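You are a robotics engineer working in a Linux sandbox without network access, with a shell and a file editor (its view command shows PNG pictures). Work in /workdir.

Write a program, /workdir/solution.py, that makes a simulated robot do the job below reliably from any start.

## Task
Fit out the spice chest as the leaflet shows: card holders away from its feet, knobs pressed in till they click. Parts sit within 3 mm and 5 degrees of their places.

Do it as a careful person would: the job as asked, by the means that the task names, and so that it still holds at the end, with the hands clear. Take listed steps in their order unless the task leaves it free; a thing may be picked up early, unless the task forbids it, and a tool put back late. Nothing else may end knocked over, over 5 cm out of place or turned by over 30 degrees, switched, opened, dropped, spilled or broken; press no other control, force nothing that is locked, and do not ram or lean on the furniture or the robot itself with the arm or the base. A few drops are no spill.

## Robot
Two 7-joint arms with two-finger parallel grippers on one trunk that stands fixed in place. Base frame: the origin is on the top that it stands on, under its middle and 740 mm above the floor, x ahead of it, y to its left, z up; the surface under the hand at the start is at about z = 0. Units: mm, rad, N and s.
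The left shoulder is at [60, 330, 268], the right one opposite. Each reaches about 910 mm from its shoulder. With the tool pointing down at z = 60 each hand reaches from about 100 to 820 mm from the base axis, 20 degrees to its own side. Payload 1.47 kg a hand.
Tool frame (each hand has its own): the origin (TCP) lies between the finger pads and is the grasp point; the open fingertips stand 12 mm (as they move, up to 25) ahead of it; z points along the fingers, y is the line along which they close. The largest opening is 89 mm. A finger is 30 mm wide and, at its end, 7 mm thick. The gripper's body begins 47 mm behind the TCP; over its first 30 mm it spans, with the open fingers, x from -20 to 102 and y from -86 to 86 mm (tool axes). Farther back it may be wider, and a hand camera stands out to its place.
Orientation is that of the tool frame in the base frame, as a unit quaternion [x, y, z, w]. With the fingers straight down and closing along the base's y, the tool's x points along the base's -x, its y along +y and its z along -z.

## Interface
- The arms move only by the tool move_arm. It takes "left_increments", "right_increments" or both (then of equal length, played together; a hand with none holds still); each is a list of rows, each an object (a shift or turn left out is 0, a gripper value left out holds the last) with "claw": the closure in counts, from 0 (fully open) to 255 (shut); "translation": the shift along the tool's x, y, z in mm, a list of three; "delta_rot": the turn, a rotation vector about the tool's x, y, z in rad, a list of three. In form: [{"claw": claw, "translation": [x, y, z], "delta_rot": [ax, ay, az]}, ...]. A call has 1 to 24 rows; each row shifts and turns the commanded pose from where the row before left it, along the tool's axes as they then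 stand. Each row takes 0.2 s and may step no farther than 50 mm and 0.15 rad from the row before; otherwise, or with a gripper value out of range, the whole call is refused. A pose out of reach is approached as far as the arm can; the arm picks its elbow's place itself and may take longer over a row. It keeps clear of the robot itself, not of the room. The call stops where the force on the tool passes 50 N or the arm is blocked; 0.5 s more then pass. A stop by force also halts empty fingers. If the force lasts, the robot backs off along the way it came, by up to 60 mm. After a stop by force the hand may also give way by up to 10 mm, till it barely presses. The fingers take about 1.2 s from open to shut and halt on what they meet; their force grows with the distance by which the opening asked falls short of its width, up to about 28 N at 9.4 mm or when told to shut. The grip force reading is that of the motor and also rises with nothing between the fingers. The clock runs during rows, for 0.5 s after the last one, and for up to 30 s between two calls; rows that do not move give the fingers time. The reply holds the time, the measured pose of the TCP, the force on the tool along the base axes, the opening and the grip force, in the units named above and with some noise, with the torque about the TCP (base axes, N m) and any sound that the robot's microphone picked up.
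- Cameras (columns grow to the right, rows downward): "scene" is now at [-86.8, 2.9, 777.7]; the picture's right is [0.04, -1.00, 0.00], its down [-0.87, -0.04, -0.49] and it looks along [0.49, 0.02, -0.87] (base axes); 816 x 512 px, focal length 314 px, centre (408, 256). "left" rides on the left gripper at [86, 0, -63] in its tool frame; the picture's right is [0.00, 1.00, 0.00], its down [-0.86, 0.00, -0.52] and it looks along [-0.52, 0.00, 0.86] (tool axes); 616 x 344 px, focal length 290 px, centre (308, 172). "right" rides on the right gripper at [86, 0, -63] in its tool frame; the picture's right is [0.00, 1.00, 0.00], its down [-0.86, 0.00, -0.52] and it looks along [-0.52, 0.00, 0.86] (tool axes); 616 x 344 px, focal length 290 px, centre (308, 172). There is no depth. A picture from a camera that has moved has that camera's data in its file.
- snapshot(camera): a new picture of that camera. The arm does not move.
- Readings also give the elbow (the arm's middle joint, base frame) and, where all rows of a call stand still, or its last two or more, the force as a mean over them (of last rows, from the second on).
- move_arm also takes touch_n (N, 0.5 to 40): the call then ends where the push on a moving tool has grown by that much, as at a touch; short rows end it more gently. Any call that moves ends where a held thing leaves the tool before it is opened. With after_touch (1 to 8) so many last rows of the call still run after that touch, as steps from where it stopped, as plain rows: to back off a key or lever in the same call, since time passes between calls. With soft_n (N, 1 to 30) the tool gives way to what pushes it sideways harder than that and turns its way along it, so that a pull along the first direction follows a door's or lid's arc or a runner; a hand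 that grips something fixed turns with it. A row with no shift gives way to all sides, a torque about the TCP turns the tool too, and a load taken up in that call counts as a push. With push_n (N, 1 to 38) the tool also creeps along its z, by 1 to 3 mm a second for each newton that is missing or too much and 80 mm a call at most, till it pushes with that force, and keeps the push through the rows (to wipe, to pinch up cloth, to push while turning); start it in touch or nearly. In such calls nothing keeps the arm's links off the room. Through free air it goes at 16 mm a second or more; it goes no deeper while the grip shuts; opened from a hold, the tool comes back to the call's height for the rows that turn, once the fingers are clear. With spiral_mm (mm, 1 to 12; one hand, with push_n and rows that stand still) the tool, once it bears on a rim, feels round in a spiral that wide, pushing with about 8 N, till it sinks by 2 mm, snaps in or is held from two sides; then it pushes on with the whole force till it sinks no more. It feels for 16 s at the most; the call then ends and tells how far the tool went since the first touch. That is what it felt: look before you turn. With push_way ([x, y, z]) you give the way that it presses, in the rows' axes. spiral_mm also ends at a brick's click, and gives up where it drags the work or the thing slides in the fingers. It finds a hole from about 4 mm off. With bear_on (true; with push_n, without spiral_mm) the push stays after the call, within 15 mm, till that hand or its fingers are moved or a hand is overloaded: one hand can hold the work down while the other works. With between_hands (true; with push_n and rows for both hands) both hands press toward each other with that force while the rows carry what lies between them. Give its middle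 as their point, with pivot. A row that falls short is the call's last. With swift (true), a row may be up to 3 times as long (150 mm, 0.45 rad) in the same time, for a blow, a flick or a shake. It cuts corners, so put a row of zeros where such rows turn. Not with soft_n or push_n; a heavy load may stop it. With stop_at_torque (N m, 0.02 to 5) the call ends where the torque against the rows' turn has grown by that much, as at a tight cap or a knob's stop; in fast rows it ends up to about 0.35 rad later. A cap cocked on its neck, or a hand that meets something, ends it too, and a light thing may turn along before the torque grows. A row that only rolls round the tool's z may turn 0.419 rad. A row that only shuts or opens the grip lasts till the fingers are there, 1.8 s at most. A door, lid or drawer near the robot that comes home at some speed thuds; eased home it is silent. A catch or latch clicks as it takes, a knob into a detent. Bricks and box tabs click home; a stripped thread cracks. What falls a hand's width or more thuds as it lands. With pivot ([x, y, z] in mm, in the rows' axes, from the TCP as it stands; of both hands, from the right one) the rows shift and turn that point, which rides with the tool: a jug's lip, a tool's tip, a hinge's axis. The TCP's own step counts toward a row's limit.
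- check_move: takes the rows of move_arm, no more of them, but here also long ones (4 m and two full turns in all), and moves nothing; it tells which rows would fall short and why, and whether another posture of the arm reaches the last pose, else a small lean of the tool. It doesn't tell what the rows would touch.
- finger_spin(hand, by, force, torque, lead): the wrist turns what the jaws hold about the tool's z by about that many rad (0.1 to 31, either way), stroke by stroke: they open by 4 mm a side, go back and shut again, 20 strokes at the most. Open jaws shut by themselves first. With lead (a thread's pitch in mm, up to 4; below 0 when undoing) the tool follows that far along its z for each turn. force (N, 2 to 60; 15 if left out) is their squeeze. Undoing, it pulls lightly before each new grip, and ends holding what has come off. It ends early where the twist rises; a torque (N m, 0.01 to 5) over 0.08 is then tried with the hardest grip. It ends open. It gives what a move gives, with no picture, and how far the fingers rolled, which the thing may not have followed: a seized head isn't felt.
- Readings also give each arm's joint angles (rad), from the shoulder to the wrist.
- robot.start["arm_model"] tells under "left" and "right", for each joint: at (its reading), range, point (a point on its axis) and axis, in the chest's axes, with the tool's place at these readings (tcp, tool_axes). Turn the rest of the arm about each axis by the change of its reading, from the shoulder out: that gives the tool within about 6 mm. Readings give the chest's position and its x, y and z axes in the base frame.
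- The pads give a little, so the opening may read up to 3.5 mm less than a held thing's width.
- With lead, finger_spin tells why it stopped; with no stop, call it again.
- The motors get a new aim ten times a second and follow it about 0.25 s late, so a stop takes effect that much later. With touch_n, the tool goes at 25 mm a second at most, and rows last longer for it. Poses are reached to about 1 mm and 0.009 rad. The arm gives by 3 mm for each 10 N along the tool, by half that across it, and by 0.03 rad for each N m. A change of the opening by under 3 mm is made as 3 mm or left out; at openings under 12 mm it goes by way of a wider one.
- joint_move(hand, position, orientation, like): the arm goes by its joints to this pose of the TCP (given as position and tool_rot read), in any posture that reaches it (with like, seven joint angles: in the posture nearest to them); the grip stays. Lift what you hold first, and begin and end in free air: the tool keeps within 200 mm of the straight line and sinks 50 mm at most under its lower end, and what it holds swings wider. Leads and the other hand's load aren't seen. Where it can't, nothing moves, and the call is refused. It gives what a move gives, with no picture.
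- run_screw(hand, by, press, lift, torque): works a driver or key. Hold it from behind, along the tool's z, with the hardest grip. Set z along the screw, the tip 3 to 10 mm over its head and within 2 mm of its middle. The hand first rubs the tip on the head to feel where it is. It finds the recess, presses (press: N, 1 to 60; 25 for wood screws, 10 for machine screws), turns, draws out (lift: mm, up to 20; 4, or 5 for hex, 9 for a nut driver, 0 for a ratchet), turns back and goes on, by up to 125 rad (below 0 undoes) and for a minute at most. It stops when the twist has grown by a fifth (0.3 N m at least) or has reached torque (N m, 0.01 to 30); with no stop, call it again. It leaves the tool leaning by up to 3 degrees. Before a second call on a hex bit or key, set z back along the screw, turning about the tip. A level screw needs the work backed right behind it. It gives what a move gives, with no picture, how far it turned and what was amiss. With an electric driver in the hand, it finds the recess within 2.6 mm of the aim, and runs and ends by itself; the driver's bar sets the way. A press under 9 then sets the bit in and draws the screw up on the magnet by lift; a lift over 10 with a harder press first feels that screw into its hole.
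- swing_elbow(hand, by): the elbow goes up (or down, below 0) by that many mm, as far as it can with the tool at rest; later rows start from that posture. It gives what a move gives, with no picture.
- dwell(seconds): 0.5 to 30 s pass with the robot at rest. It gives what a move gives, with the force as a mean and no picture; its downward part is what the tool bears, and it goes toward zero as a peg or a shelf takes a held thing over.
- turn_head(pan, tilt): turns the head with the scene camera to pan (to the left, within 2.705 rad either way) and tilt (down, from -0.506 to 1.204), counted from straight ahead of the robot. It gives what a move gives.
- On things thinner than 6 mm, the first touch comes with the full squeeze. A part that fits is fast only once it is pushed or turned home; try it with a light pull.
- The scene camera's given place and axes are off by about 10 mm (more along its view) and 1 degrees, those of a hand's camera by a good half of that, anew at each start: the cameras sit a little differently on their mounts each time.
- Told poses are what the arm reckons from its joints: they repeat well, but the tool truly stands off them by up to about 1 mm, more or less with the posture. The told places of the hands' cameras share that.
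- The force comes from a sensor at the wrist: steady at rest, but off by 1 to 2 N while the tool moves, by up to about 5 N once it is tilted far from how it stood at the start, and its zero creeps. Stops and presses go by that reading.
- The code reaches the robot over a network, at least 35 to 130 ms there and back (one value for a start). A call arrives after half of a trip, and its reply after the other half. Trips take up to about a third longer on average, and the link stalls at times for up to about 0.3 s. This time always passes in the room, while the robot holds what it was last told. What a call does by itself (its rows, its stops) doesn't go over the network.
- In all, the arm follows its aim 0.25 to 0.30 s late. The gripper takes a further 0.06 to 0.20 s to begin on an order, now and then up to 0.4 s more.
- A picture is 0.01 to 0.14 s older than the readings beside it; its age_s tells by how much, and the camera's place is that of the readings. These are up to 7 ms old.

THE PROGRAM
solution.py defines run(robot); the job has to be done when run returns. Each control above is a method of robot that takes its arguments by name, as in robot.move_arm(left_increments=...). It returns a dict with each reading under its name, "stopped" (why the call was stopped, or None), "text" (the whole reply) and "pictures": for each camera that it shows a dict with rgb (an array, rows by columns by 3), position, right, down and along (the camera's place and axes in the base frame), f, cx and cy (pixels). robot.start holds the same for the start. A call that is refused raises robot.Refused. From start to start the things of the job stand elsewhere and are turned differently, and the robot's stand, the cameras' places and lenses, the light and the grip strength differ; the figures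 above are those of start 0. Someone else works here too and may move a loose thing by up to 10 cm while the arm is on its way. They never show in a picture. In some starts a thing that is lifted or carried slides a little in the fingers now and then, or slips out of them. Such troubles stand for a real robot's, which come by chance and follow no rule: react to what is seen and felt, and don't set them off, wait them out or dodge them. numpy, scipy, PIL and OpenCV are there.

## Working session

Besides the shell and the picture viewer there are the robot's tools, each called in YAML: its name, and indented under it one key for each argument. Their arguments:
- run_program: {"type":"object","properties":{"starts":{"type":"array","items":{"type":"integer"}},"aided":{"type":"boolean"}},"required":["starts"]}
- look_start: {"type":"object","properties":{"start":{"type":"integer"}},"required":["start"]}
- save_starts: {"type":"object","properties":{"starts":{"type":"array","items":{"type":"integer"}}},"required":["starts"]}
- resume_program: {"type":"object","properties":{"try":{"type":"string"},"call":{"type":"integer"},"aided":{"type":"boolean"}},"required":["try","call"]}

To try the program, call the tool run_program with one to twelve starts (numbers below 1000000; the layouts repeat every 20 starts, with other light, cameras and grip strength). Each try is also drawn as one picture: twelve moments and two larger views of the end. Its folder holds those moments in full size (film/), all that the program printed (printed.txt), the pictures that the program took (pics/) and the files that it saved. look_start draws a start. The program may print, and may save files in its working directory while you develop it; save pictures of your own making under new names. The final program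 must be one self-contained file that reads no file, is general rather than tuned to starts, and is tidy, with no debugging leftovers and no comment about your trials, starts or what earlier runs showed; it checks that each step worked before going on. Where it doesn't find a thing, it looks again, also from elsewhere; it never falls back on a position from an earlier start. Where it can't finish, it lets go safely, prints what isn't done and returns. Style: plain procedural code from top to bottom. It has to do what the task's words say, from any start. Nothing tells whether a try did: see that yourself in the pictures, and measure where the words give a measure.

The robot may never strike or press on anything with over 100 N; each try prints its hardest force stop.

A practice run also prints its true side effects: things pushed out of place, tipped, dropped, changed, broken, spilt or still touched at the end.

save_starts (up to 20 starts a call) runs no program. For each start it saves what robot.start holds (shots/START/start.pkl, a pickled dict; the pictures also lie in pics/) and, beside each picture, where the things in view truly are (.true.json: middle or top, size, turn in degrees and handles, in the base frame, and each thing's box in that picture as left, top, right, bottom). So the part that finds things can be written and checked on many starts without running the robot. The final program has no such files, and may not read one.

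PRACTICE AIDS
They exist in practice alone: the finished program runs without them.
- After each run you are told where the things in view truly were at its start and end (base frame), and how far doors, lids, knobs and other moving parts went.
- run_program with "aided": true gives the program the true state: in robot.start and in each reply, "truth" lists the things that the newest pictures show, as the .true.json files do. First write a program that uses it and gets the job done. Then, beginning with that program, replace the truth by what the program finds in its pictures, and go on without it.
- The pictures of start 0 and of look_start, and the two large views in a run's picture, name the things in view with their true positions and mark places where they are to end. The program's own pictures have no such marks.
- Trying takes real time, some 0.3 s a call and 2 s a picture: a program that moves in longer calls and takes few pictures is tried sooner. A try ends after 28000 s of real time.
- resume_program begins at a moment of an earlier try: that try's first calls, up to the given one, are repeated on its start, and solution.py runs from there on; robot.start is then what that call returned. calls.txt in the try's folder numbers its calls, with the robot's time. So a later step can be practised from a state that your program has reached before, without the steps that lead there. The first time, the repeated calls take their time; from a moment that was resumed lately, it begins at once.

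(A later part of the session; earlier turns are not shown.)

```bash
cd /workdir && cat src/6_handling.py src/7_job.py
```

```text
# ---------------------------------------------------------------- choosing a grip

CARRY = 115.0   # how high the foot of a carried part goes


def grip(frame, tilt, width, inset, aside=0.0, flaw=0.0, final=False, spare=16):
    """A way to hold a part. The fingers close along the frame's y and come down its z, leaning by tilt.

    The frame's origin lies inset behind the fingertips and aside from their middle. A positive tilt lowers the
    camera's side of the hand. Only a final grip can bring the part into the chest.
    """
    pose = frame @ turn("y", tilt) @ DOWN @ shift(-aside, 0, inset - tip_reach(width))
    return {"pose": pose, "width": width, "open": min(round(width) + spare, OPEN), "flaw": flaw, "final": final}


def low_grip(frame, lean, width, depth, aside=0.0, **details):
    """A grip on a small part on the bench, with the fingers' lowest corner depth under the frame's origin."""
    inset = depth * np.interp(abs(lean), (0, 15, 30), (1, 0.65, 0.46))
    if lean:
        aside = np.sign(lean) * max(16 - (depth - inset * np.cos(np.radians(lean))) / np.sin(np.radians(abs(lean))), 0)
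    return grip(frame, lean, width, inset, aside, spare=9, **details)


def divider_grips():
    for x, spin, tilt in itertools.product((0, -25, 25), (0, 180), (0, 15, -15, 30, -30)):
        yield grip(shift(x, 0, -12) @ turn("z", spin), tilt, 6.0, 12, flaw=abs(x) / 10 + abs(tilt) / 20, final=True)


def drawer_grips(depth):
    """Grips on a drawer's front, and on its corners for standing a fallen one up."""
    for spin, tilt in itertools.product((0, 90, 180, 270), range(-165, 181, 15)):
        width, length = (53.0, depth) if spin % 180 else (depth, 53.0)
        if abs(tilt) <= 45:
            yield grip(turn("z", spin) @ shift(z=-9), tilt, width, 9, flaw=abs(tilt) / 20, final=spin % 180 != 0 and abs(tilt) < 20)
        if tilt % 90:
            corner = shift(np.sign(tilt) * (length / 2 - 11), 0, -11 if abs(tilt) < 90 else 11 - HEIGHT)
            yield grip(turn("z", spin) @ corner, tilt, width, 9, flaw=1.5 + abs(abs(tilt) % 90 - 45) / 15)


def knob_grips():
    """A lying knob is taken with the hand leaning over its head, and put in with the hand leaning the other way.

    Where there is no room for that, it is taken any way round and laid down elsewhere.
    """
    head, lying = shift(z=KNOB_HEAD + 2), resting("knob", RESTS["knob"][0])
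    skin = apply(lying, knob_model()[0].reshape(-1, 3))
    leans = [(lean, 0) for lean in (0, 15, -15, 30, -30, 38, -38, 45, -45, 53, -53)] + [(0, 9), (0, -9)]
    for spin, (lean, aside) in itertools.product(range(0, 360, 15), leans):
        if spin % 180 == 0:
            yield low_grip(head @ turn("y", -76) @ turn("z", spin), lean, 19.0, 8.8, aside,
                           flaw=abs(lean) / 60 + abs(aside) / 9, final=spin > 0 and lean < -35)
        elif lean % 15 == 0:
            across = skin @ turn("z", spin)[:3, 1]
            middle = (skin[across.argmin()] + skin[across.argmax()]) / 2
            yield low_grip(inv(lying) @ shift(*middle[:2], 7) @ turn("z", spin), lean, np.ptp(across), 5.8, aside,
                           flaw=2.5 + abs(lean) / 30 + abs(aside) / 9)
    for spin, tilt in itertools.product(range(0, 360, 15), (0, 20, -20)):
        yield grip(head @ turn("z", spin), tilt, 19.0, 9 - abs(tilt) / 8, flaw=abs(tilt) / 20, final=tilt >= 0, spare=9)
    for spin in range(0, 360, 30):
        yield low_grip(shift(z=KNOB_HEAD) @ turn("y", 180) @ turn("z", spin), 45, 19.0, 6.8, flaw=3)


@functools.cache
def grips_of(kind):
    return list(knob_grips() if kind == "knob" else divider_grips() if kind in DIVIDERS else drawer_grips(DEPTHS[kind]))


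def hold_costs(hand, tools, widths, solids, rise):
    """What it costs to have the hand, so far open, at each pose and straight above it; infinite where it cannot be."""
    costs = np.where(tools[:, 2, 2] < -0.45, 0.0, np.inf)
    for width, height in itertools.product(set(widths), (3.0, rise / 2, rise)):
        some = np.flatnonzero((widths == width) & np.isfinite(costs))
        if len(some):
            gap = clearance(carried(raised(tools[some], height), hand_balls(width)), solids)
            costs[some] += np.where(gap < 0.8, np.inf, 4 * (gap < 2.5) + 2 * (height > 3) * np.maximum(1 - gap / 25, 0) ** 2)
    for height in (0.0, rise):
        some = np.flatnonzero(np.isfinite(costs))
        if len(some):
            costs[some] += reach(hand, raised(tools[some], height), solids)[1] / 2
    return costs


def shortfall(kind, goal, held):
    """How far above its goal in the chest a part must be let go, so that the fingers stay off the rest."""
    if kind == "long divider":
        return 0.0
    width = {"short divider": 6.0, "knob": 19.0}.get(kind, 53.0)
    corners = [(x, y, tip_reach(width)) for x in (-15, 15) for y in (-width / 2, width / 2)]
    return max(RIM + 1.2 - apply(goal @ inv(held), corners)[:, 2].min(), 0.0)


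def grip_costs(hand, thing, poses, grips, in_chest=False):
    """The cost of holding a part at each of the poses (rows) with each of the grips (columns)."""
    if not grips:
        return np.zeros((len(poses), 0))
    tools = np.array([raised(pose @ one["pose"], shortfall(thing["kind"], pose, inv(one["pose"])) if in_chest else 0)
                      for pose in poses for one in grips])
    widths = np.array([one["open"] for one in grips] * len(poses))
    rise = max(CARRY - lowest(thing["kind"], poses[0]), 50)
    return hold_costs(hand, tools, widths, obstacles(hand, thing), rise).reshape(len(poses), -1)


def free_spots(thing):
    """Places on the bare bench with room round them, the handiest first."""
    picture = S["bench"]
    spots = np.array(list(itertools.product(range(200, 701, 50), range(-450, 451, 50), [10.0])))
    round_about = spots[:, None] + np.array(list(itertools.product((-50, 0, 50), (-50, 0, 50), [-10])))
    at = pixels(picture, apply(inv(picture["pose"]), round_about))
    bare = (sample(np.ascontiguousarray(picture["colours"][..., COLOURS.index("grey")]), at) * within(picture, at)).mean(1)
    room = clearance(np.c_[spots, np.zeros(len(spots))][:, None], obstacles("left", thing)[1:], 150)
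    chosen = []
    for k in np.argsort(np.linalg.norm(spots[:, :2] - [400, 0], axis=1) - 2 * room):
        if bare[k] > 0.8 and room[k] > 75 and not near(chosen, spots[k], 90):
            chosen.append(spots[k] * [1, 1, 0])
    return chosen


def cheapest(options):
    return min(options, key=lambda option: option[0], default=(np.inf,))


def moves(thing, takes, poses, in_chest, onward=0.0):
    """For each way to take a part, the best of the poses to bring it to: cost, hand, grip, pose, in the chest or not."""
    options = []
    for hand, ways in takes.items():
        puts = grip_costs(hand, thing, poses, [one for _, one in ways], in_chest) + np.reshape(onward, (-1, 1))
        options += [(cost + puts[:, k].min(), hand, one, poses[puts[:, k].argmin()], in_chest) for k, (cost, one) in enumerate(ways)]
    return options


def plan(thing, goals):
    """Chooses a hand, a grip and where the part goes next: to a goal, or first to a better place on the bench."""
    kind, takes = thing["kind"], {}
    grips = grips_of(kind)
    for hand in HANDS:
        costs = grip_costs(hand, thing, [thing["pose"]], grips)[0] + [one["flaw"] for one in grips]
        for tried_hand, tried in thing["tried"]:
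            costs += 3 * (tried_hand == hand) * np.array([apart(one["pose"], tried["pose"])[1] < 10 for one in grips])
        takes[hand] = [(costs[k], grips[k]) for k in np.argsort(costs) if np.isfinite(costs[k])]
    best = cheapest(moves(thing, {hand: [way for way in ways if way[1]["final"]][:8] for hand, ways in takes.items()}, goals, True))
    if best[0] > 6 and kind not in DIVIDERS:
        finals = [one for one in grips if one["final"] and (RESTS[kind][0] @ one["pose"])[2, 2] < -0.45]
        ends = {hand: grip_costs(hand, thing, goals, finals, True).min(0) + [one["flaw"] for one in finals] for hand in HANDS}
        for number, tipped in enumerate(RESTS[kind][:-1]):
            rest = resting(kind, tipped)
            able = {hand: [way for way in ways if (rest @ way[1]["pose"])[2, 2] < -0.45][:8] for hand, ways in takes.items()}
            for k, spot in enumerate(free_spots(thing)[:8] if any(able.values()) and best[0] > 6 + 14 * number else []):
                poses = [shift(*spot) @ turn("z", yaw) @ rest for yaw in range(0, 360, 30)]
                onward = 15.0 if number else 3 + np.min([(grip_costs(hand, thing, poses, finals) + ends[hand]).min(1) for hand in HANDS], 0)
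                best = cheapest([best] + moves(thing, able, poses, False, onward))
                if np.isfinite(best[0]) and k >= 1:
                    break
    if not np.isfinite(best[0]):
        raise Trouble(f"no way to handle the {kind} where it lies")
    S["plan cost"] = best[0] #D
    return best[1:]


# ---------------------------------------------------------------- taking and placing parts

def take(thing, hand, grip):
    """Picks a part up, after a last look at it from just above."""
    kind, planned = thing["kind"], thing["pose"]
    rise = max(CARRY - lowest(kind, planned), 50)
    go(hand, raised(planned @ grip["pose"], rise))
    set_fingers(hand, grip["open"])
    glide(hand, raised(planned @ grip["pose"], 50))
    picture = look(hand)
    solids = hiders(picture, thing)
    score, shown, pose = match_near(picture, kind, [planned], 10, solids)
    pose = refine(picture, kind, pose, solids, [3, 3, 0.5, 1e-5, 1e-5, 0.05])[0]
    log("   before grip", kind, score, shown, pose[:3, 3] - planned[:3, 3], apart(pose, planned)[1]) #D
    thing["sure"] = False
    if score < SURE - 0.1 or apart(pose, planned)[0] > 8 or apart(pose, planned)[1] > 12:
        raise Trouble(f"the {kind} is no longer where it was")
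    goal = pose @ grip["pose"]
    stopped = glide(hand, raised(goal, 35)) or glide(hand, raised(goal, 4), pace=5, touch_n=5)
    if not stopped and kind == "knob" and abs(pose[2, 2]) < 0.5:
        touched = glide(hand, raised(goal, -5), pace=1.01, touch_n=2.5)
        log("   table at", tool(hand)[2, 3] - goal[2, 3], force(hand)) #D
        goal = raised(goal, tool(hand)[2, 3] - goal[2, 3] + 1.6 if touched else -3)
    if not stopped:
        glide(hand, goal)
        set_fingers(hand, 0)
        log("   gripped", opening(hand), force(hand)) #D
    if stopped or not -4 < opening(hand) - grip["width"] < 2:
        set_fingers(hand, grip["open"])
        raise Trouble(f"the fingers did not get hold of the {kind}")
    thing.update(hand=hand, held=inv(grip["pose"]), grip=grip)
    glide(hand, raised(goal, rise))


def measure_held(pictures, thing):
    """Finds how a part sits between the fingers, where it may have slid or swung. The first picture leads."""
    kind, hand = thing["kind"], tool(thing["hand"])
    solids = [hiders(picture, thing) for picture in pictures]
    pads = hand @ shift(*apply(thing["held"], MIDDLE[kind]) if kind == "knob" else (0, 0, tip_reach(opening(thing["hand"])) - 9))
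    best = (0.0, 0.0, thing["held"])
    for span, swings in ((0, [0]), (6, range(-6, 7, 2)), (20, range(-30, 31, 3))):
        if best[1] < 0.78:
            guesses = [pads @ turn("y", angle) @ inv(pads) @ hand @ thing["held"] for angle in swings]
            start = inv(pads) @ search(pictures[0], kind, guesses, span, solids[0], hand[:3, [0, 2]].T)[1]
            x, share = fit([(picture, kind, screens, lambda x, into=inv(picture["pose"]) @ pads: into @ twist(x) @ start)
                            for picture, screens in zip(pictures, solids)], np.array([2, 0.4, 1.5, 0.004, 0.04, 0.004]))
            pose = pads @ twist(x) @ start
            best = max(best, (scores(pictures[0], kind, pose, solids[0])[0][0], share, inv(hand) @ pose),
                       key=lambda match: match[0] + match[1])
    change = inv(inv(hand) @ pads) @ best[2] @ inv(inv(thing["grip"]["pose"])) @ inv(hand) @ pads #D
    log("   held", kind, best[0], best[1], change[:3, 3], np.degrees(rotation_vector(change))) #D
    thing["held"] = best[2]
    thing["pose"] = hand @ thing["held"]


def chest_in(picture):
    """The chest's pose as this picture shows it, which is what counts for the arm that took it."""
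    chest = of_kind("chest")[0]
    solids = hiders(picture, chest)
    best = (0.0, chest["pose"])
    for span in (0, 5):
        if best[0] < 0.75:
            guess = search(picture, "chest", [chest["pose"]], span, solids)[1]
            best = max(best, refine(picture, "chest", guess, solids, np.array([2, 2, 1, 0.003, 0.003, 0.004]))[::-1],
                       key=lambda match: match[0])
    log("   chest", best[0], (inv(chest["pose"]) @ best[1])[:3, 3], np.degrees(rotation_vector(inv(chest["pose"]) @ best[1]))) #D
    return best[1]


def sight(thing, place):
    """Measures the held part against the chest. Gives the pose of the part's place as seen from here.

    A divider shows only its edge to the hand that holds it, so the other hand looks at its face.
    """
    hand = thing["hand"]
    pictures = [look(hand)]
    chest = chest_in(pictures[0])
    if thing["kind"] in DIVIDERS:
        side = view_of(middle_of(thing) - 25 * UP, 290, [OTHER[hand]], without=thing, across=thing["pose"][:3, 0], slope=35)
        side["pose"] = chest @ inv(chest_in(side)) @ side["pose"]
        pictures.insert(0, side)
        park(OTHER[hand])
    measure_held(pictures, thing)
    return chest @ place


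def feel_in(hand, seat, spacing):
    """Lowers the tool to its seat. Where the part catches, lifts it a little and tries beside. Tells if it got there."""
    for k in range(10):
        aim = shift(*spacing * k ** 0.5 * np.array([np.cos(2.4 * k), np.sin(2.4 * k)])) @ seat
        height = S["aim"][hand][2, 3] - seat[2, 3]
        if k:
            glide(hand, raised(S["aim"][hand], 3.5), raised(aim, height + 3.5), raised(aim, height + 1.5))
        caught = glide(hand, raised(aim, max(height - 7, -1)), pace=1.01, touch_n=2.5)
        if not caught and height > 6:
            caught = glide(hand, raised(aim, -1), pace=3, touch_n=6)
        log("   peck", k, "at", tool(hand)[2, 3] - seat[2, 3], force(hand), bool(caught)) #D
        if tool(hand)[2, 3] < seat[2, 3] + 1.2:
            return True
    return False


def let_go(thing, pose, rise):
    hand = thing["hand"]
    thing.update(hand=None, pose=pose)
    set_fingers(hand, opening(hand) + 10)
    glide(hand, raised(S["aim"][hand], rise))


def put_down(thing, pose):
    """Sets a held part on the bench."""
    hand = thing["hand"]
    go(hand, raised(pose @ inv(thing["held"]), CARRY))
    if thing["kind"] != "knob":
        measure_held([look(hand)], thing)
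    goal = pose @ inv(thing["held"])
    glide(hand, raised(goal, 40))
    if not glide(hand, raised(goal, 12), pace=5, touch_n=5):
        glide(hand, raised(goal, -5), pace=1.01, touch_n=2)
    log("   put down at", tool(hand)[2, 3] - goal[2, 3]) #D
    let_go(thing, pose, CARRY)


def put_in(thing, goal):
    """Carries a held part over its place in the chest, feels it in and lets go."""
    hand, kind, chest = thing["hand"], thing["kind"], of_kind("chest")[0]["pose"]
    place, length = inv(chest) @ goal, RIM - lowest(kind, goal)
    go(hand, raised(goal @ inv(thing["held"]), length + 35))
    for spacing in (0.33, 0.45, 0.6):
        glide(hand, raised(goal @ inv(thing["held"]), length + 22))
        goal = sight(thing, place)
        seat = raised(goal @ inv(thing["held"]), shortfall(kind, goal, thing["held"]))
        leeway = shift(*1.1 * (kind in DRAWERS) * goal[:3, 1])
        glide(hand, leeway @ raised(goal @ inv(thing["held"]), length + 4))
        if feel_in(hand, leeway @ seat, spacing * (2.5 if kind == "knob" else 1)):
            if kind in DRAWERS:
                glide(hand, inv(leeway) @ S["aim"][hand])
            log("   seated", force(hand), opening(hand), "short", shortfall(kind, goal, thing["held"])) #D
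            return let_go(thing, chest @ place, 55)
    raise Trouble(f"the {kind} does not go in")


def press_home(thing):
    """Presses a part in the chest with the shut fingertips: a knob till it clicks, any other till it is flush."""
    kind, options = thing["kind"], []
    above = shift(*thing["pose"][:3, 3]) @ shift(z=tip_reach(0) + (KNOB[-1, 0] if kind == "knob" else 0))
    tools = np.array([above @ turn("z", yaw) @ DOWN for yaw in range(0, 360, 30)])
    for hand in HANDS:
        q, costs = reach(hand, raised(tools, 55), obstacles(hand))
        costs += hold_costs(hand, tools, np.zeros(len(tools)), obstacles(hand, thing), 55) + 0.5 * np.abs(q - joints(hand)).max(1)
        options += zip(costs, [hand] * len(tools), tools)
    clicks = S["clicks"]
    for _, hand, top in sorted(options, key=lambda option: option[0])[:4]:
        go(hand, raised(top, 55))
        set_fingers(hand, 0)
        picture = look(hand)
        score, shown, pose = match_near(picture, kind, [raised(thing["pose"], 1)], 4, hiders(picture, thing))
        log("   in place?", kind, score, shown, pose[:3, 3] - thing["pose"][:3, 3]) #D
        if kind == "knob" and score < SURE - 0.1:
            raise Lost("the knob does not stand in its hole")
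        zero = force(hand)
        glide(hand, raised(top, 12 if kind == "knob" else 36))
        touched = glide(hand, raised(top, -4), pace=1.5 if kind == "knob" else 3, touch_n=3)
        log("   touch", tool(hand)[2, 3] - top[2, 3], bool(touched)) #D
        for _ in range(24 * bool(touched)):
            push, proud = force(hand) - zero, tool(hand)[2, 3] - top[2, 3]
            if S["clicks"] > clicks or push[2] > (34 if kind == "knob" else 20 if proud > 1.2 else 6):
                break
            glide(hand, shift(*0.35 * push[:2], -2.5) @ S["aim"][hand])
            log("   press", (tool(hand) - top)[:3, 3], force(hand) - zero) #D
        proud = tool(hand)[2, 3] - top[2, 3]
        glide(hand, raised(S["aim"][hand], top[2, 3] + 55 - S["aim"][hand][2, 3]))
        set_fingers(hand, OPEN)
        if not touched:
            raise Lost(f"the {kind} is not in its place")
        if S["clicks"] > clicks or (kind != "knob" and proud < 2.2):
            return
    raise Trouble(f"the {kind} does not go home")


# ---------------------------------------------------------------- the job

# The leaflet's steps: each part with its place in the chest, and the turns about the upright that make no difference.
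STEPS = ([("long divider", shift(0, 11, RIM), (0, 180))]
         + [("short divider", shift(x, 3, RIM), (90,)) for x in (-30, 30)]
         + [(kind, shift(x, ROWS[kind], RIM), (0,)) for kind in DRAWERS for x in COLUMNS]
         + [("knob", shift(x, ROWS[kind] + HOLE, RIM), range(0, 360, 30)) for x in sorted(COLUMNS, key=abs) for kind in DRAWERS])


def wake(robot):
    THINGS.clear()
    S.clear()
    S.update(robot=robot, reply=robot.start, clicks=0, mount={camera: np.zeros(6) for camera in HANDS + ("scene",)})
    trunk = shift(*robot.start["chest position"])
    trunk[:3, :3] = Rotation.from_matrix(np.transpose(robot.start["chest axes"])).as_matrix()
    S["arms"] = {hand: arm_chain(robot.start["arm_model"][hand], trunk) for hand in HANDS}
    S["aim"] = {hand: tool(hand) for hand in HANDS}
    S["eye"] = {hand: inv(tool(hand)) @ picture_from(hand, robot.start["pictures"][hand])["told"] for hand in HANDS}


def clear_hands():
    """Sets down whatever is held, and lifts the open hands away from the work."""
    for hand in HANDS:
        thing = load_of(hand)
        foot = lowest(thing["kind"], thing["pose"]) if thing else tool(hand)[2, 3] - 40
        with contextlib.suppress(Lost):
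            if foot < CARRY:
                glide(hand, raised(tool(hand), CARRY - foot))
            if thing:
                poses = [shift(*spot) @ turn("z", yaw) @ resting(thing["kind"], tipped) for spot in free_spots(thing)[:4]
                         for yaw in range(0, 360, 30) for tipped in RESTS[thing["kind"]][:1]]
                put_down(thing, cheapest(moves(thing, {hand: [(0.0, thing["grip"])]}, poses, False))[3])
        if opening(hand) < OPEN - 3:
            set_fingers(hand, OPEN)


def fit_part(kind, place, spins):
    """Gets one part into its place, and begins again where something goes amiss."""
    goals = [of_kind("chest")[0]["pose"] @ place @ turn("z", spin) for spin in spins]
    for _ in range(12):
        glance((kind,))
        thing = find(kind)
        try:
            hand, how, pose, in_chest = plan(thing, goals)
            log("PLAN", kind, hand, in_chest, S["plan cost"], thing["pose"][:3, 3], "->", pose[:3, 3], "lean", round(np.degrees(np.arccos(-(thing["pose"] @ how["pose"])[2, 2].clip(-1, 1)))), "width", how["width"]) #D
            thing["tried"].append((hand, how))
            take(thing, hand, how)
            thing["tried"].clear()
            if in_chest:
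                put_in(thing, pose)
                press_home(thing)
                thing["done"] = True
                log("DONE", kind) #D
                return
            put_down(thing, pose)
            clear_hands()
        except Trouble as trouble:
            print(f"Trying again: {trouble}.")
            log("TROUBLE", trouble) #D
            thing["fails"] += 1
            S["last seen"] = middle_of(thing)
            if isinstance(trouble, Lost):
                forget(thing)
            clear_hands()
    raise Trouble(f"the {kind} did not get into its place")


def run(robot):
    wake(robot)
    steps = list(STEPS)
    try:
        survey()
        read_rack()
        while steps:
            fit_part(*steps[0])
            steps.pop(0)
        print("The chest is fitted out.")
    except Trouble as trouble:
        print(f"Stopped, because {trouble}. Not fitted: {', '.join(step[0] for step in steps)}.")
        log("STOPPED", trouble) #D
    with contextlib.suppress(Trouble):
        clear_hands()
        for hand in HANDS:
            park(hand)
```

```bash
cd /workdir && cat dev/debug.py dev/x2.py dev/x4.py dev/off.py dev/v.py dev/lg.sh dev/build.py; ls runs; ls runs/022*
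```

```text
np.set_printoptions(precision=2, suppress=True, linewidth=170)
import sys
LOGFILE = open("log.txt", "a") if "/runs/" in __import__("os").getcwd() or __name__ != "__main__" else sys.stdout
def log(*a):
    print("%6.1f" % S.get("reply", {}).get("clock", 0), *[("%.2f" % x if isinstance(x, (float, np.floating)) else x) for x in a], flush=True, file=LOGFILE)
def overlay(p, items=None, s=2, crop=None):
    im = cv2.resize(p.get('raw', p['rgb']).clip(0, 255).astype(np.uint8), None, fx=s, fy=s, interpolation=cv2.INTER_CUBIC)
    allp = []
    for it in (items if items is not None else THINGS):
        kind, pose = (it['kind'], it['pose']) if isinstance(it, dict) else it
        T = inv(p['pose']) @ pose; e = outward(kind, inv(T)[:3, 3])[0]
        e = e[unhidden(p['pose'][:3, 3], apply(pose, e[:, :3]), hiders(p, it) if isinstance(it, dict) else p['robot'])]
        at = (pixels(p, apply(T, e[:, :3])) + .5) * s - .5; allp.append(at)
        for q in at:
            if abs(q).max() < 1e4: cv2.circle(im, tuple((q * 16).astype(int).tolist()), 12, (0, 255, 0), -1, cv2.LINE_AA, 4)
    if crop:
        m = np.vstack(allp); c = ((m.min(0) + m.max(0)) / 2).astype(int); x, y = np.maximum(c - crop // 2, 0); im = im[y:y + crop, x:x + crop]
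    return im
import pickle
_look=look; SNAPS=[]
def look(camera):
    p=_look(camera)
    SNAPS.append({'cam':camera,'reply':{k:v for k,v in S['reply'].items() if k not in('pictures','text','truth','arm_model')},'things':[dict(t) for t in THINGS],'mount':dict(S['mount']),'eye':S['eye'],'arms':S['arms']})
    pickle.dump(SNAPS,open('snaps.pkl','wb'))
    return p
def again(robot,run,k=-1):
    sn=pickle.load(open(f'/workdir/runs/{run}/snaps.pkl','rb'))[k]; s=int(run.split('start')[-1])
    st=pickle.load(open(f'/workdir/shots/{s%20}/start.pkl','rb'))
    S.update(robot=robot,clicks=0,mount=sn['mount'],eye=sn['eye'],arms=sn.get('arms') or {h:arm_chain(st['arm_model'][h],shift(z=268)) for h in HANDS})
    THINGS[:]=[{'score':1.,'fails':0,'tried':[],**t} for t in sn['things']]; order('dwell',seconds=0.5); S['aim']={h:tool(h) for h in HANDS}
_order=order
def order(control,**a):
    r=_order(control,**a)
    if r.get('heard'): log('   HEARD',r['heard'])
    return r
def run(robot):
    again(robot,'017_start0')
    for st in STEPS[9:]: fit_part(*st)
    clear_hands(); head_view(0,1)
# offline helpers: exec the sources, load saved pictures
import sys,glob,json,pickle,time,os
from PIL import Image
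for f in sorted(glob.glob('/workdir/src/[0-9]_*.py')): exec(compile(open(f).read(),f,'exec'))
exec(open('/workdir/dev/debug.py').read())
sys.path.insert(0,'/workdir/dev')
from mont import mont
def start(s):
    st=pickle.load(open(f'/workdir/shots/{s%20}/start.pkl','rb'))
    S.update(reply=dict(st),arms={h:arm_chain(st['arm_model'][h],shift(0,0,268)) for h in HANDS},mount={c:np.zeros(6) for c in ('left','right','scene')})
    THINGS.clear(); return st
MOUNT=np.eye(4); MOUNT[:3,:3]=np.array([[0,1,0],[-0.8545,0,-0.5194],[-0.5194,0,0.8545]]).T; MOUNT[:3,3]=86,0,-63
def pic(f,width=88.7,parked=False):
    j=json.load(open(f[:-4]+'.json')); j['rgb']=np.array(Image.open(f).convert('RGB')); cam=f[:-4].split('_')[-1].rstrip('0123456789')
    if cam in HANDS:
        T=np.eye(4); T[:3,:3]=np.transpose([j['right'],j['down'],j['along']]); T[:3,3]=j['position']; T=T@inv(MOUNT)
        S['reply'][cam+'_position']=T[:3,3]; S['reply'][cam+'_tool_rot']=Rotation.from_matrix(T[:3,:3]).as_quat(); S['reply'][cam+'_grip_width']=width
    if parked:
        for h in HANDS: S['reply'][h+'_joint angles']=PARKED
    p=picture_from(cam,j); p['raw']=j['rgb']; return p
def truth(s):
    out={}
    for c in ('scene','left','right'):
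        for t in json.load(open(f'/workdir/shots/{s%20}/pics/000_{c}.true.json'))['things']: out[tuple(t['centre'])]=t
    return list(out.values())
def mount0():
    S['mount']['left']=np.array([-1.81,-5.89,1.13,.0063,.0002,.0092]); S['mount']['right']=np.array([-1.89,2.04,3.4,.0071,.0101,.0073])
def snaps(run):
    """pictures of a run with the state at each"""
    s=int(run.split('start')[-1]); start(s); L=pickle.load(open(f'/workdir/runs/{run}/snaps.pkl','rb'))
    fs=sorted(f for f in glob.glob(f'/workdir/runs/{run}/pics/*.png') if not f.split('/')[-1].startswith('000_'))
    assert len(fs)>=len(L),(len(fs),len(L))
    for f,sn in zip(fs[len(fs)-len(L):],L): sn['file']=f
    return L
def load(sn,things=True,mount=None):
    S['reply']=sn['reply']; S['mount']=dict(mount or sn['mount']); S['eye']=sn['eye']
    if things: THINGS[:]=[dict(t) for t in sn['things']]
    j=json.load(open(sn['file'][:-4]+'.json')); j['rgb']=np.array(Image.open(sn['file']).convert('RGB'))
    p=picture_from(sn['cam'],j); p['raw']=j['rgb']; return p
# v.py run idx... : overlays of the state after each picture
exec(open('/workdir/dev/off.py').read())
L=snaps(sys.argv[1]); ims=[]
if len(sys.argv)<3: print([(i,s['cam'][0],round(s['reply']['clock'])) for i,s in enumerate(L)]); sys.exit()
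for a in sys.argv[2:]:
    raw=a.endswith('r'); i=int(a.rstrip('r')); p=load(L[i]); 
    for t in THINGS:
        if t['hand'] and not raw: measure_held([p],t)
    ims.append(overlay(p,[] if raw else [t for t in THINGS if t['kind'] not in('leaflet','back board','clutter')],1.5 if p['camera']!='scene' else 1.13))
mont(ims,'/workdir/pics/a.png',1,2)
#!/bin/bash
# lg.sh RUN from to : log lines in a time window
awk -v a=${2:-0} -v b=${3:-99999} '$1>=a && $1<=b' /workdir/runs/$1/log.txt | grep -v "press \[\|in place\|seated\|gripped\|table at" | cut -c1-${W:-170}
import sys,glob,re
# build.py [final] [extra files...]: concatenates src/*.py into solution.py
args=sys.argv[1:]
final='final' in args
upto=[a for a in args if a.isdigit()]
fs=sorted(glob.glob('/workdir/src/[0-9]_*.py'))
if upto: fs=[f for f in fs if int(f.split('/')[-1][0])<=int(upto[0])]
s=''.join(open(f).read() for f in fs)
if final:
    s=''.join(l for l in s.splitlines(True) if not l.rstrip().endswith('#D'))
else:
    s+=open('/workdir/dev/debug.py').read()
    for a in args:
        if a.endswith('.py'): s+='\n\n'+open(a).read()
out=[a[4:] for a in args if a.startswith('out=')]
open(out[0] if out else '/workdir/solution.py','w').write(s)
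print(len(s.splitlines()),'lines')
002_start1
003_start0
004_start0
005_start0
006_start0
007_start0
008_start0
008_start10
008_start6
009_start0
010_start0
011_start0
012_start0
013_start0
014_start0
015_start0
015_start2
015_start6
016_start0
016_start2
017_start0
017_start2
018_start0
019_start0
020_start0
021_start0
022_start0
022_start1
022_start2
022_start3
022_start4
022_start6
runs/022_start0:
calls.txt
film
film.png
log.txt
pics
printed.txt
snaps.pkl
solution.py

runs/022_start1:
calls.txt
film
film.png
log.txt
pics
printed.txt
snaps.pkl
solution.py

runs/022_start2:
calls.txt
film
film.png
log.txt
pics
printed.txt
snaps.pkl
solution.py

runs/022_start3:
calls.txt
film
film.png
log.txt
pics
printed.txt
snaps.pkl
solution.py

runs/022_start4:
calls.txt
film
film.png
log.txt
pics
printed.txt
snaps.pkl
solution.py

runs/022_start6:
calls.txt
film
film.png
log.txt
pics
printed.txt
snaps.pkl
solution.py
```

```bash
cd /workdir && cat runs/022_start1/printed.txt; grep -n "PLAN\|TROUBLE\|DONE\|STOP\|posture\|refused\|view failed" runs/022_start1/log.txt | cut -c1-200
```

```text
Trying again: the left arm does not take the posture.
Trying again: the left arm does not take the posture.
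Trying again: the left arm does not take the posture.
Trying again: no free way for the arm.
Trying again: no free way for the arm.
Trying again: no free way for the arm.
Trying again: the fingers did not get hold of the knob.
Trying again: no free way for the arm.
Stopped, because no free way for the arm. Not fitted: knob, knob, knob, knob.
30:  73.2 PLAN long divider left True 0.45 [714.93 295.8   80.  ] -> [458.19 177.79  80.  ] lean 0 width 6.00
42: 129.9 DONE long divider
43: 135.2 PLAN short divider left True 0.45 [622.51 388.88  80.  ] -> [473.78 204.64  80.  ] lean 0 width 6.00
47: 153.4    view failed
48: 153.4    view failed
58: 190.1 DONE short divider
59: 194.4 PLAN short divider left True 0.45 [668.91 342.31  80.  ] -> [431.3  162.26  80.  ] lean 0 width 6.00
63: 213.9    view failed
64: 213.9    view failed
73: 245.9 DONE short divider
75: 254.5 PLAN deep drawer left True 0.45 [ 237.32 -280.5    74.  ] -> [476.66 244.23  80.  ] lean 0 width 53.00
86: 296.7 DONE deep drawer
88: 306.9 PLAN deep drawer left True 0.76 [ 127.15 -108.64   74.  ] -> [434.18 201.86  80.  ] lean 0 width 53.00
99: 348.8 DONE deep drawer
101: 358.7 PLAN deep drawer right True 0.45 [241.53  13.47  74.  ] -> [391.7  159.48  80.  ] lean 0 width 53.00
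112: 405.4 DONE deep drawer
115: 430.3 PLAN shallow drawer left True 0.45 [305.87 -38.95  74.  ] -> [519.03 201.76  80.  ] lean 0 width 53.00
118: 453.3    posture off [ 0.22 -0.   -0.23  0.    0.02 -0.   -0.01] [ 0.27  0.06 -0.    2.08 -0.    1.01 -0.51]
119: 455.3    posture off [ 0.22  0.   -0.23  0.    0.02 -0.   -0.01] [ 0.27  0.06 -0.    2.08 -0.    1.01 -0.51]
120: 456.4    posture off [ 0.22  0.   -0.23  0.    0.02 -0.   -0.01] [ 0.27  0.06 -0.    2.08 -0.    1.01 -0.51]
121: 457.5    posture off [ 0.22  0.   -0.23  0.    0.02 -0.   -0.01] [ 0.27  0.06 -0.    2.08 -0.    1.01 -0.51]
122: 457.5 TROUBLE the left arm does not take the posture
126: 482.8 PLAN shallow drawer left True 0.45 [333.41  50.33  74.  ] -> [519.03 201.76  80.  ] lean 0 width 53.00
129: 498.5    posture off [ 0.22  0.   -0.22  0.    0.02 -0.   -0.01] [ 0.27  0.06 -0.    2.08 -0.    1.01 -0.51]
130: 500.4    posture off [ 0.22  0.   -0.22  0.    0.02 -0.   -0.01] [ 0.27  0.06 -0.    2.08 -0.    1.01 -0.51]
131: 501.6    posture off [ 0.22  0.   -0.22  0.    0.02 -0.   -0.01] [ 0.27  0.06 -0.    2.08 -0.    1.01 -0.51]
132: 502.7    posture off [ 0.22  0.   -0.22  0.    0.02 -0.   -0.01] [ 0.27  0.06 -0.    2.08 -0.    1.01 -0.51]
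133: 502.7 TROUBLE the left arm does not take the posture
137: 529.2 PLAN shallow drawer left True 1.41 [255.86 205.57  74.  ] -> [519.03 201.76  80.  ] lean 15 width 53.00
148: 576.0 DONE shallow drawer
150: 584.8 PLAN shallow drawer left True 0.45 [200.47 -49.79  74.  ] -> [476.56 159.38  80.  ] lean 0 width 53.00
153: 604.4    posture off [ 0.21  0.   -0.21 -0.   -0.01 -0.    0.  ] [ 0.39 -0.03 -0.    2.18 -0.    0.99 -0.4 ]
154: 605.5    posture off [ 0.21  0.   -0.21 -0.   -0.01 -0.    0.  ] [ 0.39 -0.03 -0.    2.18 -0.    0.99 -0.4 ]
155: 606.6    posture off [ 0.21  0.   -0.21 -0.   -0.01 -0.    0.  ] [ 0.39 -0.03 -0.    2.18 -0.    0.99 -0.4 ]
156: 607.7    posture off [ 0.21  0.   -0.21 -0.   -0.01 -0.    0.  ] [ 0.39 -0.03 -0.    2.18 -0.    0.99 -0.4 ]
157: 607.7 TROUBLE the left arm does not take the posture
161: 629.3 PLAN shallow drawer left True 0.45 [300.65  50.9   74.  ] -> [476.56 159.38  80.  ] lean 0 width 53.00
172: 673.7 DONE shallow drawer
174: 684.2 PLAN shallow drawer left True 0.50 [ 199.21 -200.34   74.  ] -> [434.08 117.    80.  ] lean 0 width 53.00
185: 724.8 DONE shallow drawer
207: 748.1 PLAN knob left True 1.09 [470.98  -6.3    6.85] -> [431.35 204.69  80.  ] lean 38 width 19.00
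208: 748.1 TROUBLE no free way for the arm
209: 756.1    view failed
210: 756.1    view failed
212: 761.8 PLAN knob right True 1.09 [ 409.42 -208.06    6.85] -> [431.35 204.69  80.  ] lean 38 width 19.00
229: 812.8 DONE knob
231: 824.9 PLAN knob left False 4.54 [ 314.89 -205.56    6.85] -> [300.   -13.58   6.85] lean 0 width 19.00
236: 874.9    posture off [-0.21  0.    0.21 -0.   -0.02  0.    0.01] [ 0.93  0.06 -0.    2.45 -0.    0.63 -1.16]
237: 876.0    posture off [-0.21  0.    0.21 -0.   -0.02  0.    0.01] [ 0.93  0.06 -0.    2.45 -0.    0.63 -1.16]
238: 877.1    posture off [-0.21  0.    0.21 -0.   -0.02  0.    0.01] [ 0.93  0.06 -0.    2.45 -0.    0.63 -1.16]
239: 878.1    posture off [-0.21  0.    0.21 -0.   -0.02  0.    0.01] [ 0.93  0.06 -0.    2.45 -0.    0.63 -1.16]
240: 878.1    view failed
242: 879.6 PLAN knob left True 1.09 [300.86 -13.05   6.85] -> [473.73 162.21  80.  ] lean 38 width 19.00
257: 921.1 DONE knob
260: 930.0 PLAN knob right False 4.54 [478.49  16.62   6.85] -> [186.42  50.     6.85] lean 0 width 19.00
266: 979.6 PLAN knob right True 1.09 [186.58  49.6    6.85] -> [473.83 247.06  80.  ] lean 38 width 19.00
270: 996.7 TROUBLE no free way for the arm
272:1015.0    view failed
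274:1020.7 PLAN knob left False 4.54 [ 384.71 -234.4     6.85] -> [300.   -13.58   6.85] lean 0 width 19.00
279:1066.4    posture off [-0.21  0.    0.21 -0.   -0.02  0.01  0.01] [ 0.93  0.06 -0.    2.45 -0.    0.63 -1.16]
280:1067.5    posture off [-0.21  0.    0.21 -0.   -0.02  0.    0.01] [ 0.93  0.06 -0.    2.45 -0.    0.63 -1.16]
281:1068.6    posture off [-0.21  0.    0.21 -0.   -0.02  0.    0.01] [ 0.93  0.06 -0.    2.45 -0.    0.63 -1.16]
282:1069.6    posture off [-0.21  0.    0.21 -0.   -0.02  0.    0.01] [ 0.93  0.06 -0.    2.45 -0.    0.63 -1.16]
283:1069.6    view failed
285:1071.0 PLAN knob left True 1.09 [300.56 -12.05   6.85] -> [473.83 247.06  80.  ] lean 38 width 19.00
289:1088.7 TROUBLE no free way for the arm
292:1111.8 PLAN knob left False 7.04 [ 278.29 -113.69    6.85] -> [186.42 -50.     6.85] lean 0 width 26.58
296:1129.7 TROUBLE the fingers did not get hold of the knob
297:1137.9 PLAN knob left True 1.34 [470.98  -6.3    6.85] -> [473.83 247.06  80.  ] lean 53 width 19.00
301:1157.8 TROUBLE no free way for the arm
302:1158.8 STOPPED no free way for the arm
```

```bash
cd /workdir && grep -n "PLAN\|TROUBLE\|DONE\|STOP\|posture\|refused\|view failed" runs/022_start3/log.txt | cut -c1-200 | tail -50; echo; grep -n "PLAN\|TROUBLE\|DONE\|STOP\|posture\|refused\|view failed" runs/022_start6/log.txt | cut -c1-200
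```

```text
88: 306.8 DONE deep drawer
91: 329.8 PLAN deep drawer left False 5.98 [877.52 169.7   74.  ] -> [ 400. -200.   74.] lean 45 width 53.00
97: 369.3 PLAN deep drawer left True 0.44 [ 400.83 -200.16   74.  ] -> [399.77  13.27  80.  ] lean 0 width 53.00
108: 413.2 DONE deep drawer
110: 423.4 PLAN deep drawer left False 4.67 [724.84   8.73  74.  ] -> [ 400. -200.   74.] lean 15 width 61.00
116: 469.4 PLAN deep drawer left True 0.44 [ 399.63 -199.22   74.  ] -> [459.77  13.15  80.  ] lean 0 width 53.00
127: 513.2 DONE deep drawer
129: 522.9 PLAN shallow drawer right True 0.44 [297.95 155.87  74.  ] -> [339.89  73.39  80.  ] lean 0 width 53.00
140: 561.9 DONE shallow drawer
143: 579.3 PLAN shallow drawer left True 1.19 [790.88 217.58  74.  ] -> [399.89  73.27  80.  ] lean 15 width 53.00
154: 621.1 DONE shallow drawer
156: 631.0 PLAN shallow drawer left True 0.90 [710.39  90.36  74.  ] -> [459.89  73.15  80.  ] lean 0 width 53.00
167: 669.5 DONE shallow drawer
189: 695.5 PLAN knob right True 1.07 [714.11 -52.01   6.85] -> [399.76   9.27  80.  ] lean 38 width 19.00
205: 737.7 DONE knob
208: 756.5 PLAN knob left False 4.51 [585.55 122.5    6.85] -> [ 388.24 -206.79    6.85] lean 0 width 19.00
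214: 809.0 PLAN knob left True 1.07 [ 387.76 -206.94    6.85] -> [399.88  69.27  80.  ] lean 38 width 19.00
230: 859.9 DONE knob
232: 871.4 PLAN knob right True 1.07 [634.07 -35.6    6.85] -> [339.76   9.39  80.  ] lean 38 width 19.00
248: 917.4 DONE knob
251: 928.9 PLAN knob left False 8.79 [855.55  63.45   6.85] -> [ 400.   -186.42    6.85] lean 45 width 29.78
257: 975.5 PLAN knob right True 1.07 [ 401.29 -186.02    6.85] -> [339.88  69.39  80.  ] lean 38 width 19.00
272:1023.5 DONE knob
274:1033.8 PLAN knob left True 1.07 [607.99 -81.77   6.85] -> [459.76   9.15  80.  ] lean 38 width 19.00
290:1076.0 DONE knob
312:1201.8 PLAN knob right False 10.47 [375.56   1.86  86.85] -> [ 393.21 -211.76    6.85] lean 0 width 19.00
314:1217.9 TROUBLE the knob is no longer where it was
325:1301.9 PLAN knob left False 7.99 [329.52  15.07  86.85] -> [ 388.24 -206.79    6.85] lean 0 width 26.58
327:1309.2 TROUBLE the knob is no longer where it was
341:1427.2 PLAN knob left True 1.07 [457.28 101.1   86.85] -> [459.88  69.15  80.  ] lean 38 width 19.00
345:1446.1 TROUBLE the fingers did not get hold of the knob
350:1488.6 PLAN knob right True 1.07 [467.85 104.56  86.85] -> [459.88  69.15  80.  ] lean 38 width 19.00
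354:1513.3 TROUBLE the fingers did not get hold of the knob
358:1547.2 PLAN knob right True 1.32 [460.77 101.09  86.85] -> [459.88  69.15  80.  ] lean 53 width 19.00
360:1561.5 TROUBLE the knob is no longer where it was
364:1597.7 PLAN knob left True 1.88 [410.73 104.39  86.85] -> [459.88  69.15  80.  ] lean 53 width 19.00
368:1618.5 TROUBLE the fingers did not get hold of the knob
372:1655.8 PLAN knob right True 4.07 [460.98 103.62  86.85] -> [459.88  69.15  80.  ] lean 38 width 19.00
374:1672.4 TROUBLE the knob is no longer where it was
378:1708.7 PLAN knob right True 4.32 [464.54 101.01  86.85] -> [459.88  69.15  80.  ] lean 53 width 19.00
382:1734.1 TROUBLE the fingers did not get hold of the knob
386:1771.2 PLAN knob left True 4.65 [458.34  98.12  86.85] -> [459.88  69.15  80.  ] lean 38 width 19.00
390:1791.8 TROUBLE the fingers did not get hold of the knob
394:1826.3 PLAN knob left True 4.83 [441.9  103.76  86.85] -> [459.88  69.15  80.  ] lean 53 width 19.00
398:1847.5 TROUBLE the fingers did not get hold of the knob
402:1884.0 PLAN knob left False 4.51 [447.8  104.05  86.85] -> [ 388.24 -206.79    6.85] lean 0 width 19.00
406:1904.0 TROUBLE the fingers did not get hold of the knob
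410:1938.5 PLAN knob left False 4.51 [466.77 101.33  86.85] -> [ 388.24 -206.79    6.85] lean 0 width 19.00
414:1958.5 TROUBLE the fingers did not get hold of the knob
415:1961.0 STOPPED the knob did not get into its place

30:  74.3 PLAN long divider left True 2.74 [346.41 565.15  80.  ] -> [247.71 299.72  80.  ] lean 30 width 6.00
32:  86.5 TROUBLE the long divider is no longer where it was
34:  98.2 PLAN long divider left True 2.74 [345.02 566.18  80.  ] -> [247.71 299.72  80.  ] lean 30 width 6.00
65: 209.8 DONE long divider
66: 215.1 PLAN short divider left True 3.18 [215.95 565.09  80.  ] -> [239.72 329.73  80.  ] lean 15 width 6.00
79: 278.1 DONE short divider
80: 283.6 PLAN short divider left True 2.09 [279.32 566.08  80.  ] -> [239.7  269.73  80.  ] lean 0 width 6.00
92: 343.2 DONE short divider
95: 364.0 PLAN deep drawer left True 3.46 [ 89.79 107.04  74.  ] -> [213.73 359.74  80.  ] lean 15 width 53.00
134: 468.4 TROUBLE the deep drawer does not go in
138: 495.6 PLAN deep drawer left False 6.90 [ 141.74 -178.14   74.  ] -> [ 250. -150.   74.] lean 45 width 61.00
139: 502.0    posture off [-0.22  0.    0.22 -0.   -0.01  0.    0.  ] [ 1.15  0.01  0.    2.32  1.13  0.79 -1.96]
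140: 503.1    posture off [-0.22  0.    0.22 -0.   -0.01  0.    0.01] [ 1.15  0.01  0.    2.32  1.13  0.79 -1.96]
141: 504.1    posture off [-0.22  0.    0.22 -0.   -0.01  0.    0.01] [ 1.15  0.01  0.    2.32  1.13  0.79 -1.96]
142: 505.2    posture off [-0.22  0.    0.22 -0.   -0.01  0.    0.01] [ 1.15  0.01  0.    2.32  1.13  0.79 -1.96]
143: 505.2 TROUBLE the left arm does not take the posture
145: 516.0 PLAN deep drawer left True 1.95 [286.77 107.8   74.  ] -> [213.73 359.74  80.  ] lean 15 width 53.00
156: 555.5 DONE deep drawer
158: 565.6 PLAN deep drawer right True 0.53 [552.17   0.42  74.  ] -> [213.71 299.74  80.  ] lean 0 width 53.00
169: 620.2 DONE deep drawer
170: 624.8 PLAN deep drawer left False 5.49 [ 141.74 -178.14   74.  ] -> [550.   0.  74.] lean 45 width 61.00
176: 666.3 PLAN deep drawer right True 0.55 [551.91   0.92  74.  ] -> [213.69 239.74  80.  ] lean 0 width 53.00
187: 715.7 DONE deep drawer
189: 726.5 PLAN shallow drawer left True 1.48 [ 417.67 -161.32   74.  ] -> [273.73 359.71  80.  ] lean 15 width 53.00
200: 768.7 DONE shallow drawer
202: 777.0 PLAN shallow drawer left True 1.89 [386.43 356.66  74.  ] -> [273.71 299.71  80.  ] lean 0 width 53.00
213: 828.3 DONE shallow drawer
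216: 850.9 PLAN shallow drawer right True 0.44 [217.41  24.76  74.  ] -> [273.69 239.71  80.  ] lean 0 width 53.00
227: 891.7 DONE shallow drawer
248: 896.7    view failed
250: 920.8 PLAN knob left False 9.16 [106.2  201.19   6.85] -> [188.24  -6.79   6.85] lean 30 width 29.78
256: 965.4 PLAN knob left True 1.08 [189.86  -7.55   6.85] -> [209.71 299.74  80.  ] lean 38 width 19.00
273:1016.0 DONE knob
275:1026.6 PLAN knob right True 1.08 [352.34 174.56   6.85] -> [269.71 299.72  80.  ] lean 38 width 19.00
292:1078.5 DONE knob
295:1088.8 PLAN knob left False 4.52 [507.69  46.03   6.85] -> [188.24  -6.79   6.85] lean 0 width 19.00
301:1134.2 PLAN knob left True 1.08 [188.25  -7.07   6.85] -> [209.73 359.74  80.  ] lean 38 width 19.00
315:1176.9 DONE knob
317:1187.2 PLAN knob left True 2.12 [413.87 -17.04  18.  ] -> [269.73 359.72  80.  ] lean 0 width 19.00
331:1227.8 DONE knob
333:1236.6 PLAN knob left False 7.02 [378.3  109.82   6.85] -> [188.24  -6.79   6.85] lean 0 width 26.58
337:1254.6 TROUBLE the fingers did not get hold of the knob
339:1267.7 PLAN knob left True 1.08 [433.22 -86.69   6.85] -> [209.69 239.74  80.  ] lean 38 width 19.00
355:1316.5 DONE knob
358:1336.5 PLAN knob left False 7.52 [383.62 110.6    6.85] -> [188.24  -6.79   6.85] lean 15 width 23.46
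359:1345.2    posture off [-0.22  0.    0.22 -0.    0.01  0.   -0.01] [ 0.71 -0.03 -0.    2.33 -0.27  1.   -0.89]
360:1346.2    posture off [-0.22  0.    0.22 -0.    0.01  0.   -0.01] [ 0.71 -0.03 -0.    2.33 -0.27  1.   -0.89]
361:1347.3    posture off [-0.22  0.    0.22 -0.    0.01  0.   -0.01] [ 0.71 -0.03 -0.    2.33 -0.27  1.   -0.89]
362:1348.4    posture off [-0.22  0.    0.22 -0.    0.01  0.   -0.01] [ 0.71 -0.03 -0.    2.33 -0.27  1.   -0.89]
363:1348.4 TROUBLE the left arm does not take the posture
364:1355.1 PLAN knob left False 7.52 [383.62 110.6    6.85] -> [188.24  -6.79   6.85] lean 15 width 20.48
370:1393.8 PLAN knob left True 1.08 [190.14  -4.35   6.85] -> [269.69 239.72  80.  ] lean 38 width 19.00
388:1447.8 DONE knob
```

```bash
cd /workdir && python3 dev/v.py 022_start1 | tr -d ' ' | fold -w 200; W=200 dev/lg.sh 022_start1 725 762; cat runs/022_start2/log.txt
```

```text
[(0,'s',9),(1,'l',15),(2,'l',19),(3,'l',27),(4,'l',30),(5,'r',38),(6,'r',43),(7,'r',45),(8,'r',50),(9,'s',56),(10,'l',63),(11,'l',68),(12,'s',73),(13,'l',87),(14,'l',97),(15,'r',102),(16,'l',120),(17,
's',135),(18,'l',143),(19,'l',153),(20,'r',159),(21,'l',180),(22,'s',194),(23,'l',203),(24,'l',214),(25,'r',220),(26,'l',236),(27,'s',250),(28,'l',254),(29,'l',261),(30,'l',274),(31,'l',287),(32,'s',3
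02),(33,'l',307),(34,'l',314),(35,'l',326),(36,'l',339),(37,'s',354),(38,'l',359),(39,'r',370),(40,'r',382),(41,'r',396),(42,'s',410),(43,'l',415),(44,'r',430),(45,'l',443),(46,'l',462),(47,'s',477),(
48,'l',483),(49,'l',489),(50,'l',509),(51,'s',524),(52,'r',529),(53,'l',542),(54,'l',552),(55,'l',567),(56,'s',580),(57,'l',585),(58,'l',594),(59,'l',611),(60,'s',626),(61,'l',629),(62,'l',637),(63,'l
',650),(64,'l',664),(65,'s',679),(66,'l',684),(67,'l',691),(68,'l',701),(69,'l',715),(70,'s',730),(71,'l',748),(72,'s',756),(73,'l',762),(74,'r',775),(75,'r',790),(76,'r',800),(77,'s',819),(78,'l',825
),(79,'l',837),(80,'s',870),(81,'l',880),(82,'l',887),(83,'l',901),(84,'l',910),(85,'s',925),(86,'l',930),(87,'r',944),(88,'s',974),(89,'r',980),(90,'r',986),(91,'s',1015),(92,'l',1021),(93,'l',1030),
(94,'s',1061),(95,'l',1071),(96,'l',1079),(97,'s',1107),(98,'l',1112),(99,'l',1121),(100,'s',1138),(101,'l',1149)]
 730.0    part? knob 0.62 [1065.  265.   10.] (array([1062.36,  271.08,    6.85]), array([-0.97,  0.  ,  0.24]))
 730.0    part? knob 0.93 [462.5 -15.   10. ] (array([469.4 ,  -8.26,   6.85]), array([-0.97,  0.  ,  0.24]))
 730.0    part? knob 0.92 [470.   22.5  10. ] (array([477.06,  14.56,   6.85]), array([-0.97,  0.  ,  0.24]))
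 730.0    part? knob 0.93 [ 302.5 -210.    10. ] (array([ 313.84, -208.52,    6.85]), array([-0.97, -0.  ,  0.24]))
 730.0    part? knob 0.93 [ 400. -205.   10.] (array([ 408.07, -211.46,    6.85]), array([-0.97, -0.  ,  0.24]))
 730.0    part? knob 0.52 [1037.5  287.5   10. ] (array([1036.12,  294.53,    6.85]), array([-0.97,  0.  ,  0.24]))
 730.0    part? knob 0.64 [1010.   317.5   10. ] (array([997.74, 338.27,   6.85]), array([-0.97, -0.  ,  0.24]))
 730.0    part? knob 0.89 [ 387.5 -247.5   10. ] (array([ 384.58, -237.1 ,    6.85]), array([-0.97, -0.  ,  0.24]))
 730.0    part? knob 0.81 [ 285.  -112.5   10. ] (array([ 276.19, -115.97,    6.85]), array([-0.97, -0.  ,  0.24]))
 730.0    part? knob 0.55 [622.5 292.5  10. ] (array([620.63, 306.69,  12.85]), array([-0.97,  0.  ,  0.24]))
 730.0    part? knob 0.46 [357.5 105.   10. ] (array([371.16, 117.53,   6.85]), array([-0.97, -0.  ,  0.24]))
 730.0    part? knob 0.46 [380.   82.5  10. ] (array([399.19,  81.11,   6.85]), array([-0.97, -0.  ,  0.24]))
 730.0    part? knob 0.52 [737.5 300.   10. ] (array([725.31, 320.36,  12.85]), array([-0.97, -0.  ,  0.24]))
 730.0    part? knob 0.51 [635.  402.5  10. ] (array([638.49, 414.  ,  12.85]), array([-0.97, -0.  ,  0.24]))
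 730.0    part? knob 0.42 [382.04 -77.79  32.  ] (array([413.92, -81.03,   6.85]), array([-0.97, -0.  ,  0.24]))
 730.0    part? knob 0.43 [ 411.77 -107.46   32.  ] (array([ 435.65, -113.59,    6.85]), array([-0.97,  0.  ,  0.24]))
 730.0    part? knob 0.40 [ 352.37 -107.52   32.  ] (array([ 384.55, -102.17,    6.85]), array([-0.97, -0.  ,  0.24]))
 730.0    part? knob 0.43 [ 382.1  -137.19   32.  ] (array([ 404.26, -144.95,    6.85]), array([-0.97, -0.  ,  0.24]))
 730.0    part? knob 0.40 [ 322.71 -137.25   32.  ] (array([ 354.43, -132.58,    6.85]), array([-0.97,  0.  ,  0.24]))
 730.0    part? knob 0.43 [ 352.44 -166.92   32.  ] (array([ 380.95, -168.4 ,    6.85]), array([-0.97, -0.  ,  0.24]))
 748.1 inspect knob -> knob 0.81 0.82 [470.98  -6.3    6.85] [-0.97 -0.    0.24] -129
 748.1 PLAN knob left True 1.09 [470.98  -6.3    6.85] -> [431.35 204.69  80.  ] lean 38 width 19.00
 748.1 TROUBLE no free way for the arm
 756.1    view failed
 756.1    view failed
 761.8 inspect knob -> knob 0.84 0.84 [ 409.42 -208.06    6.85] [-0.97 -0.    0.24] 142
 761.8 PLAN knob right True 1.09 [ 409.42 -208.06    6.85] -> [431.35 204.69  80.  ] lean 38 width 19.00
   8.8 fixture chest 0.68 1.00 (array([376.4 ,  27.01,  -0.  ]), np.float64(0.2))
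   8.8 fixture back board 0.62 0.74 (array([365.47, 423.68,  -0.  ]), np.float64(0.3))
   8.8 fixture leaflet 0.67 0.98 (array([392.64, 229.53,  -0.  ]), np.float64(3.5))
   8.8 fixture rack 0.76 0.89 (array([135.56,  69.35,  -0.  ]), np.float64(0.4))
   8.8 fixture block 0.84 1.00 (array([658.16, 176.73,  -0.  ]), np.float64(-0.4))
   8.8    view failed
   8.8    view failed
   8.8    view failed
   8.8    view failed
   8.8 STOPPED no view of that place
```

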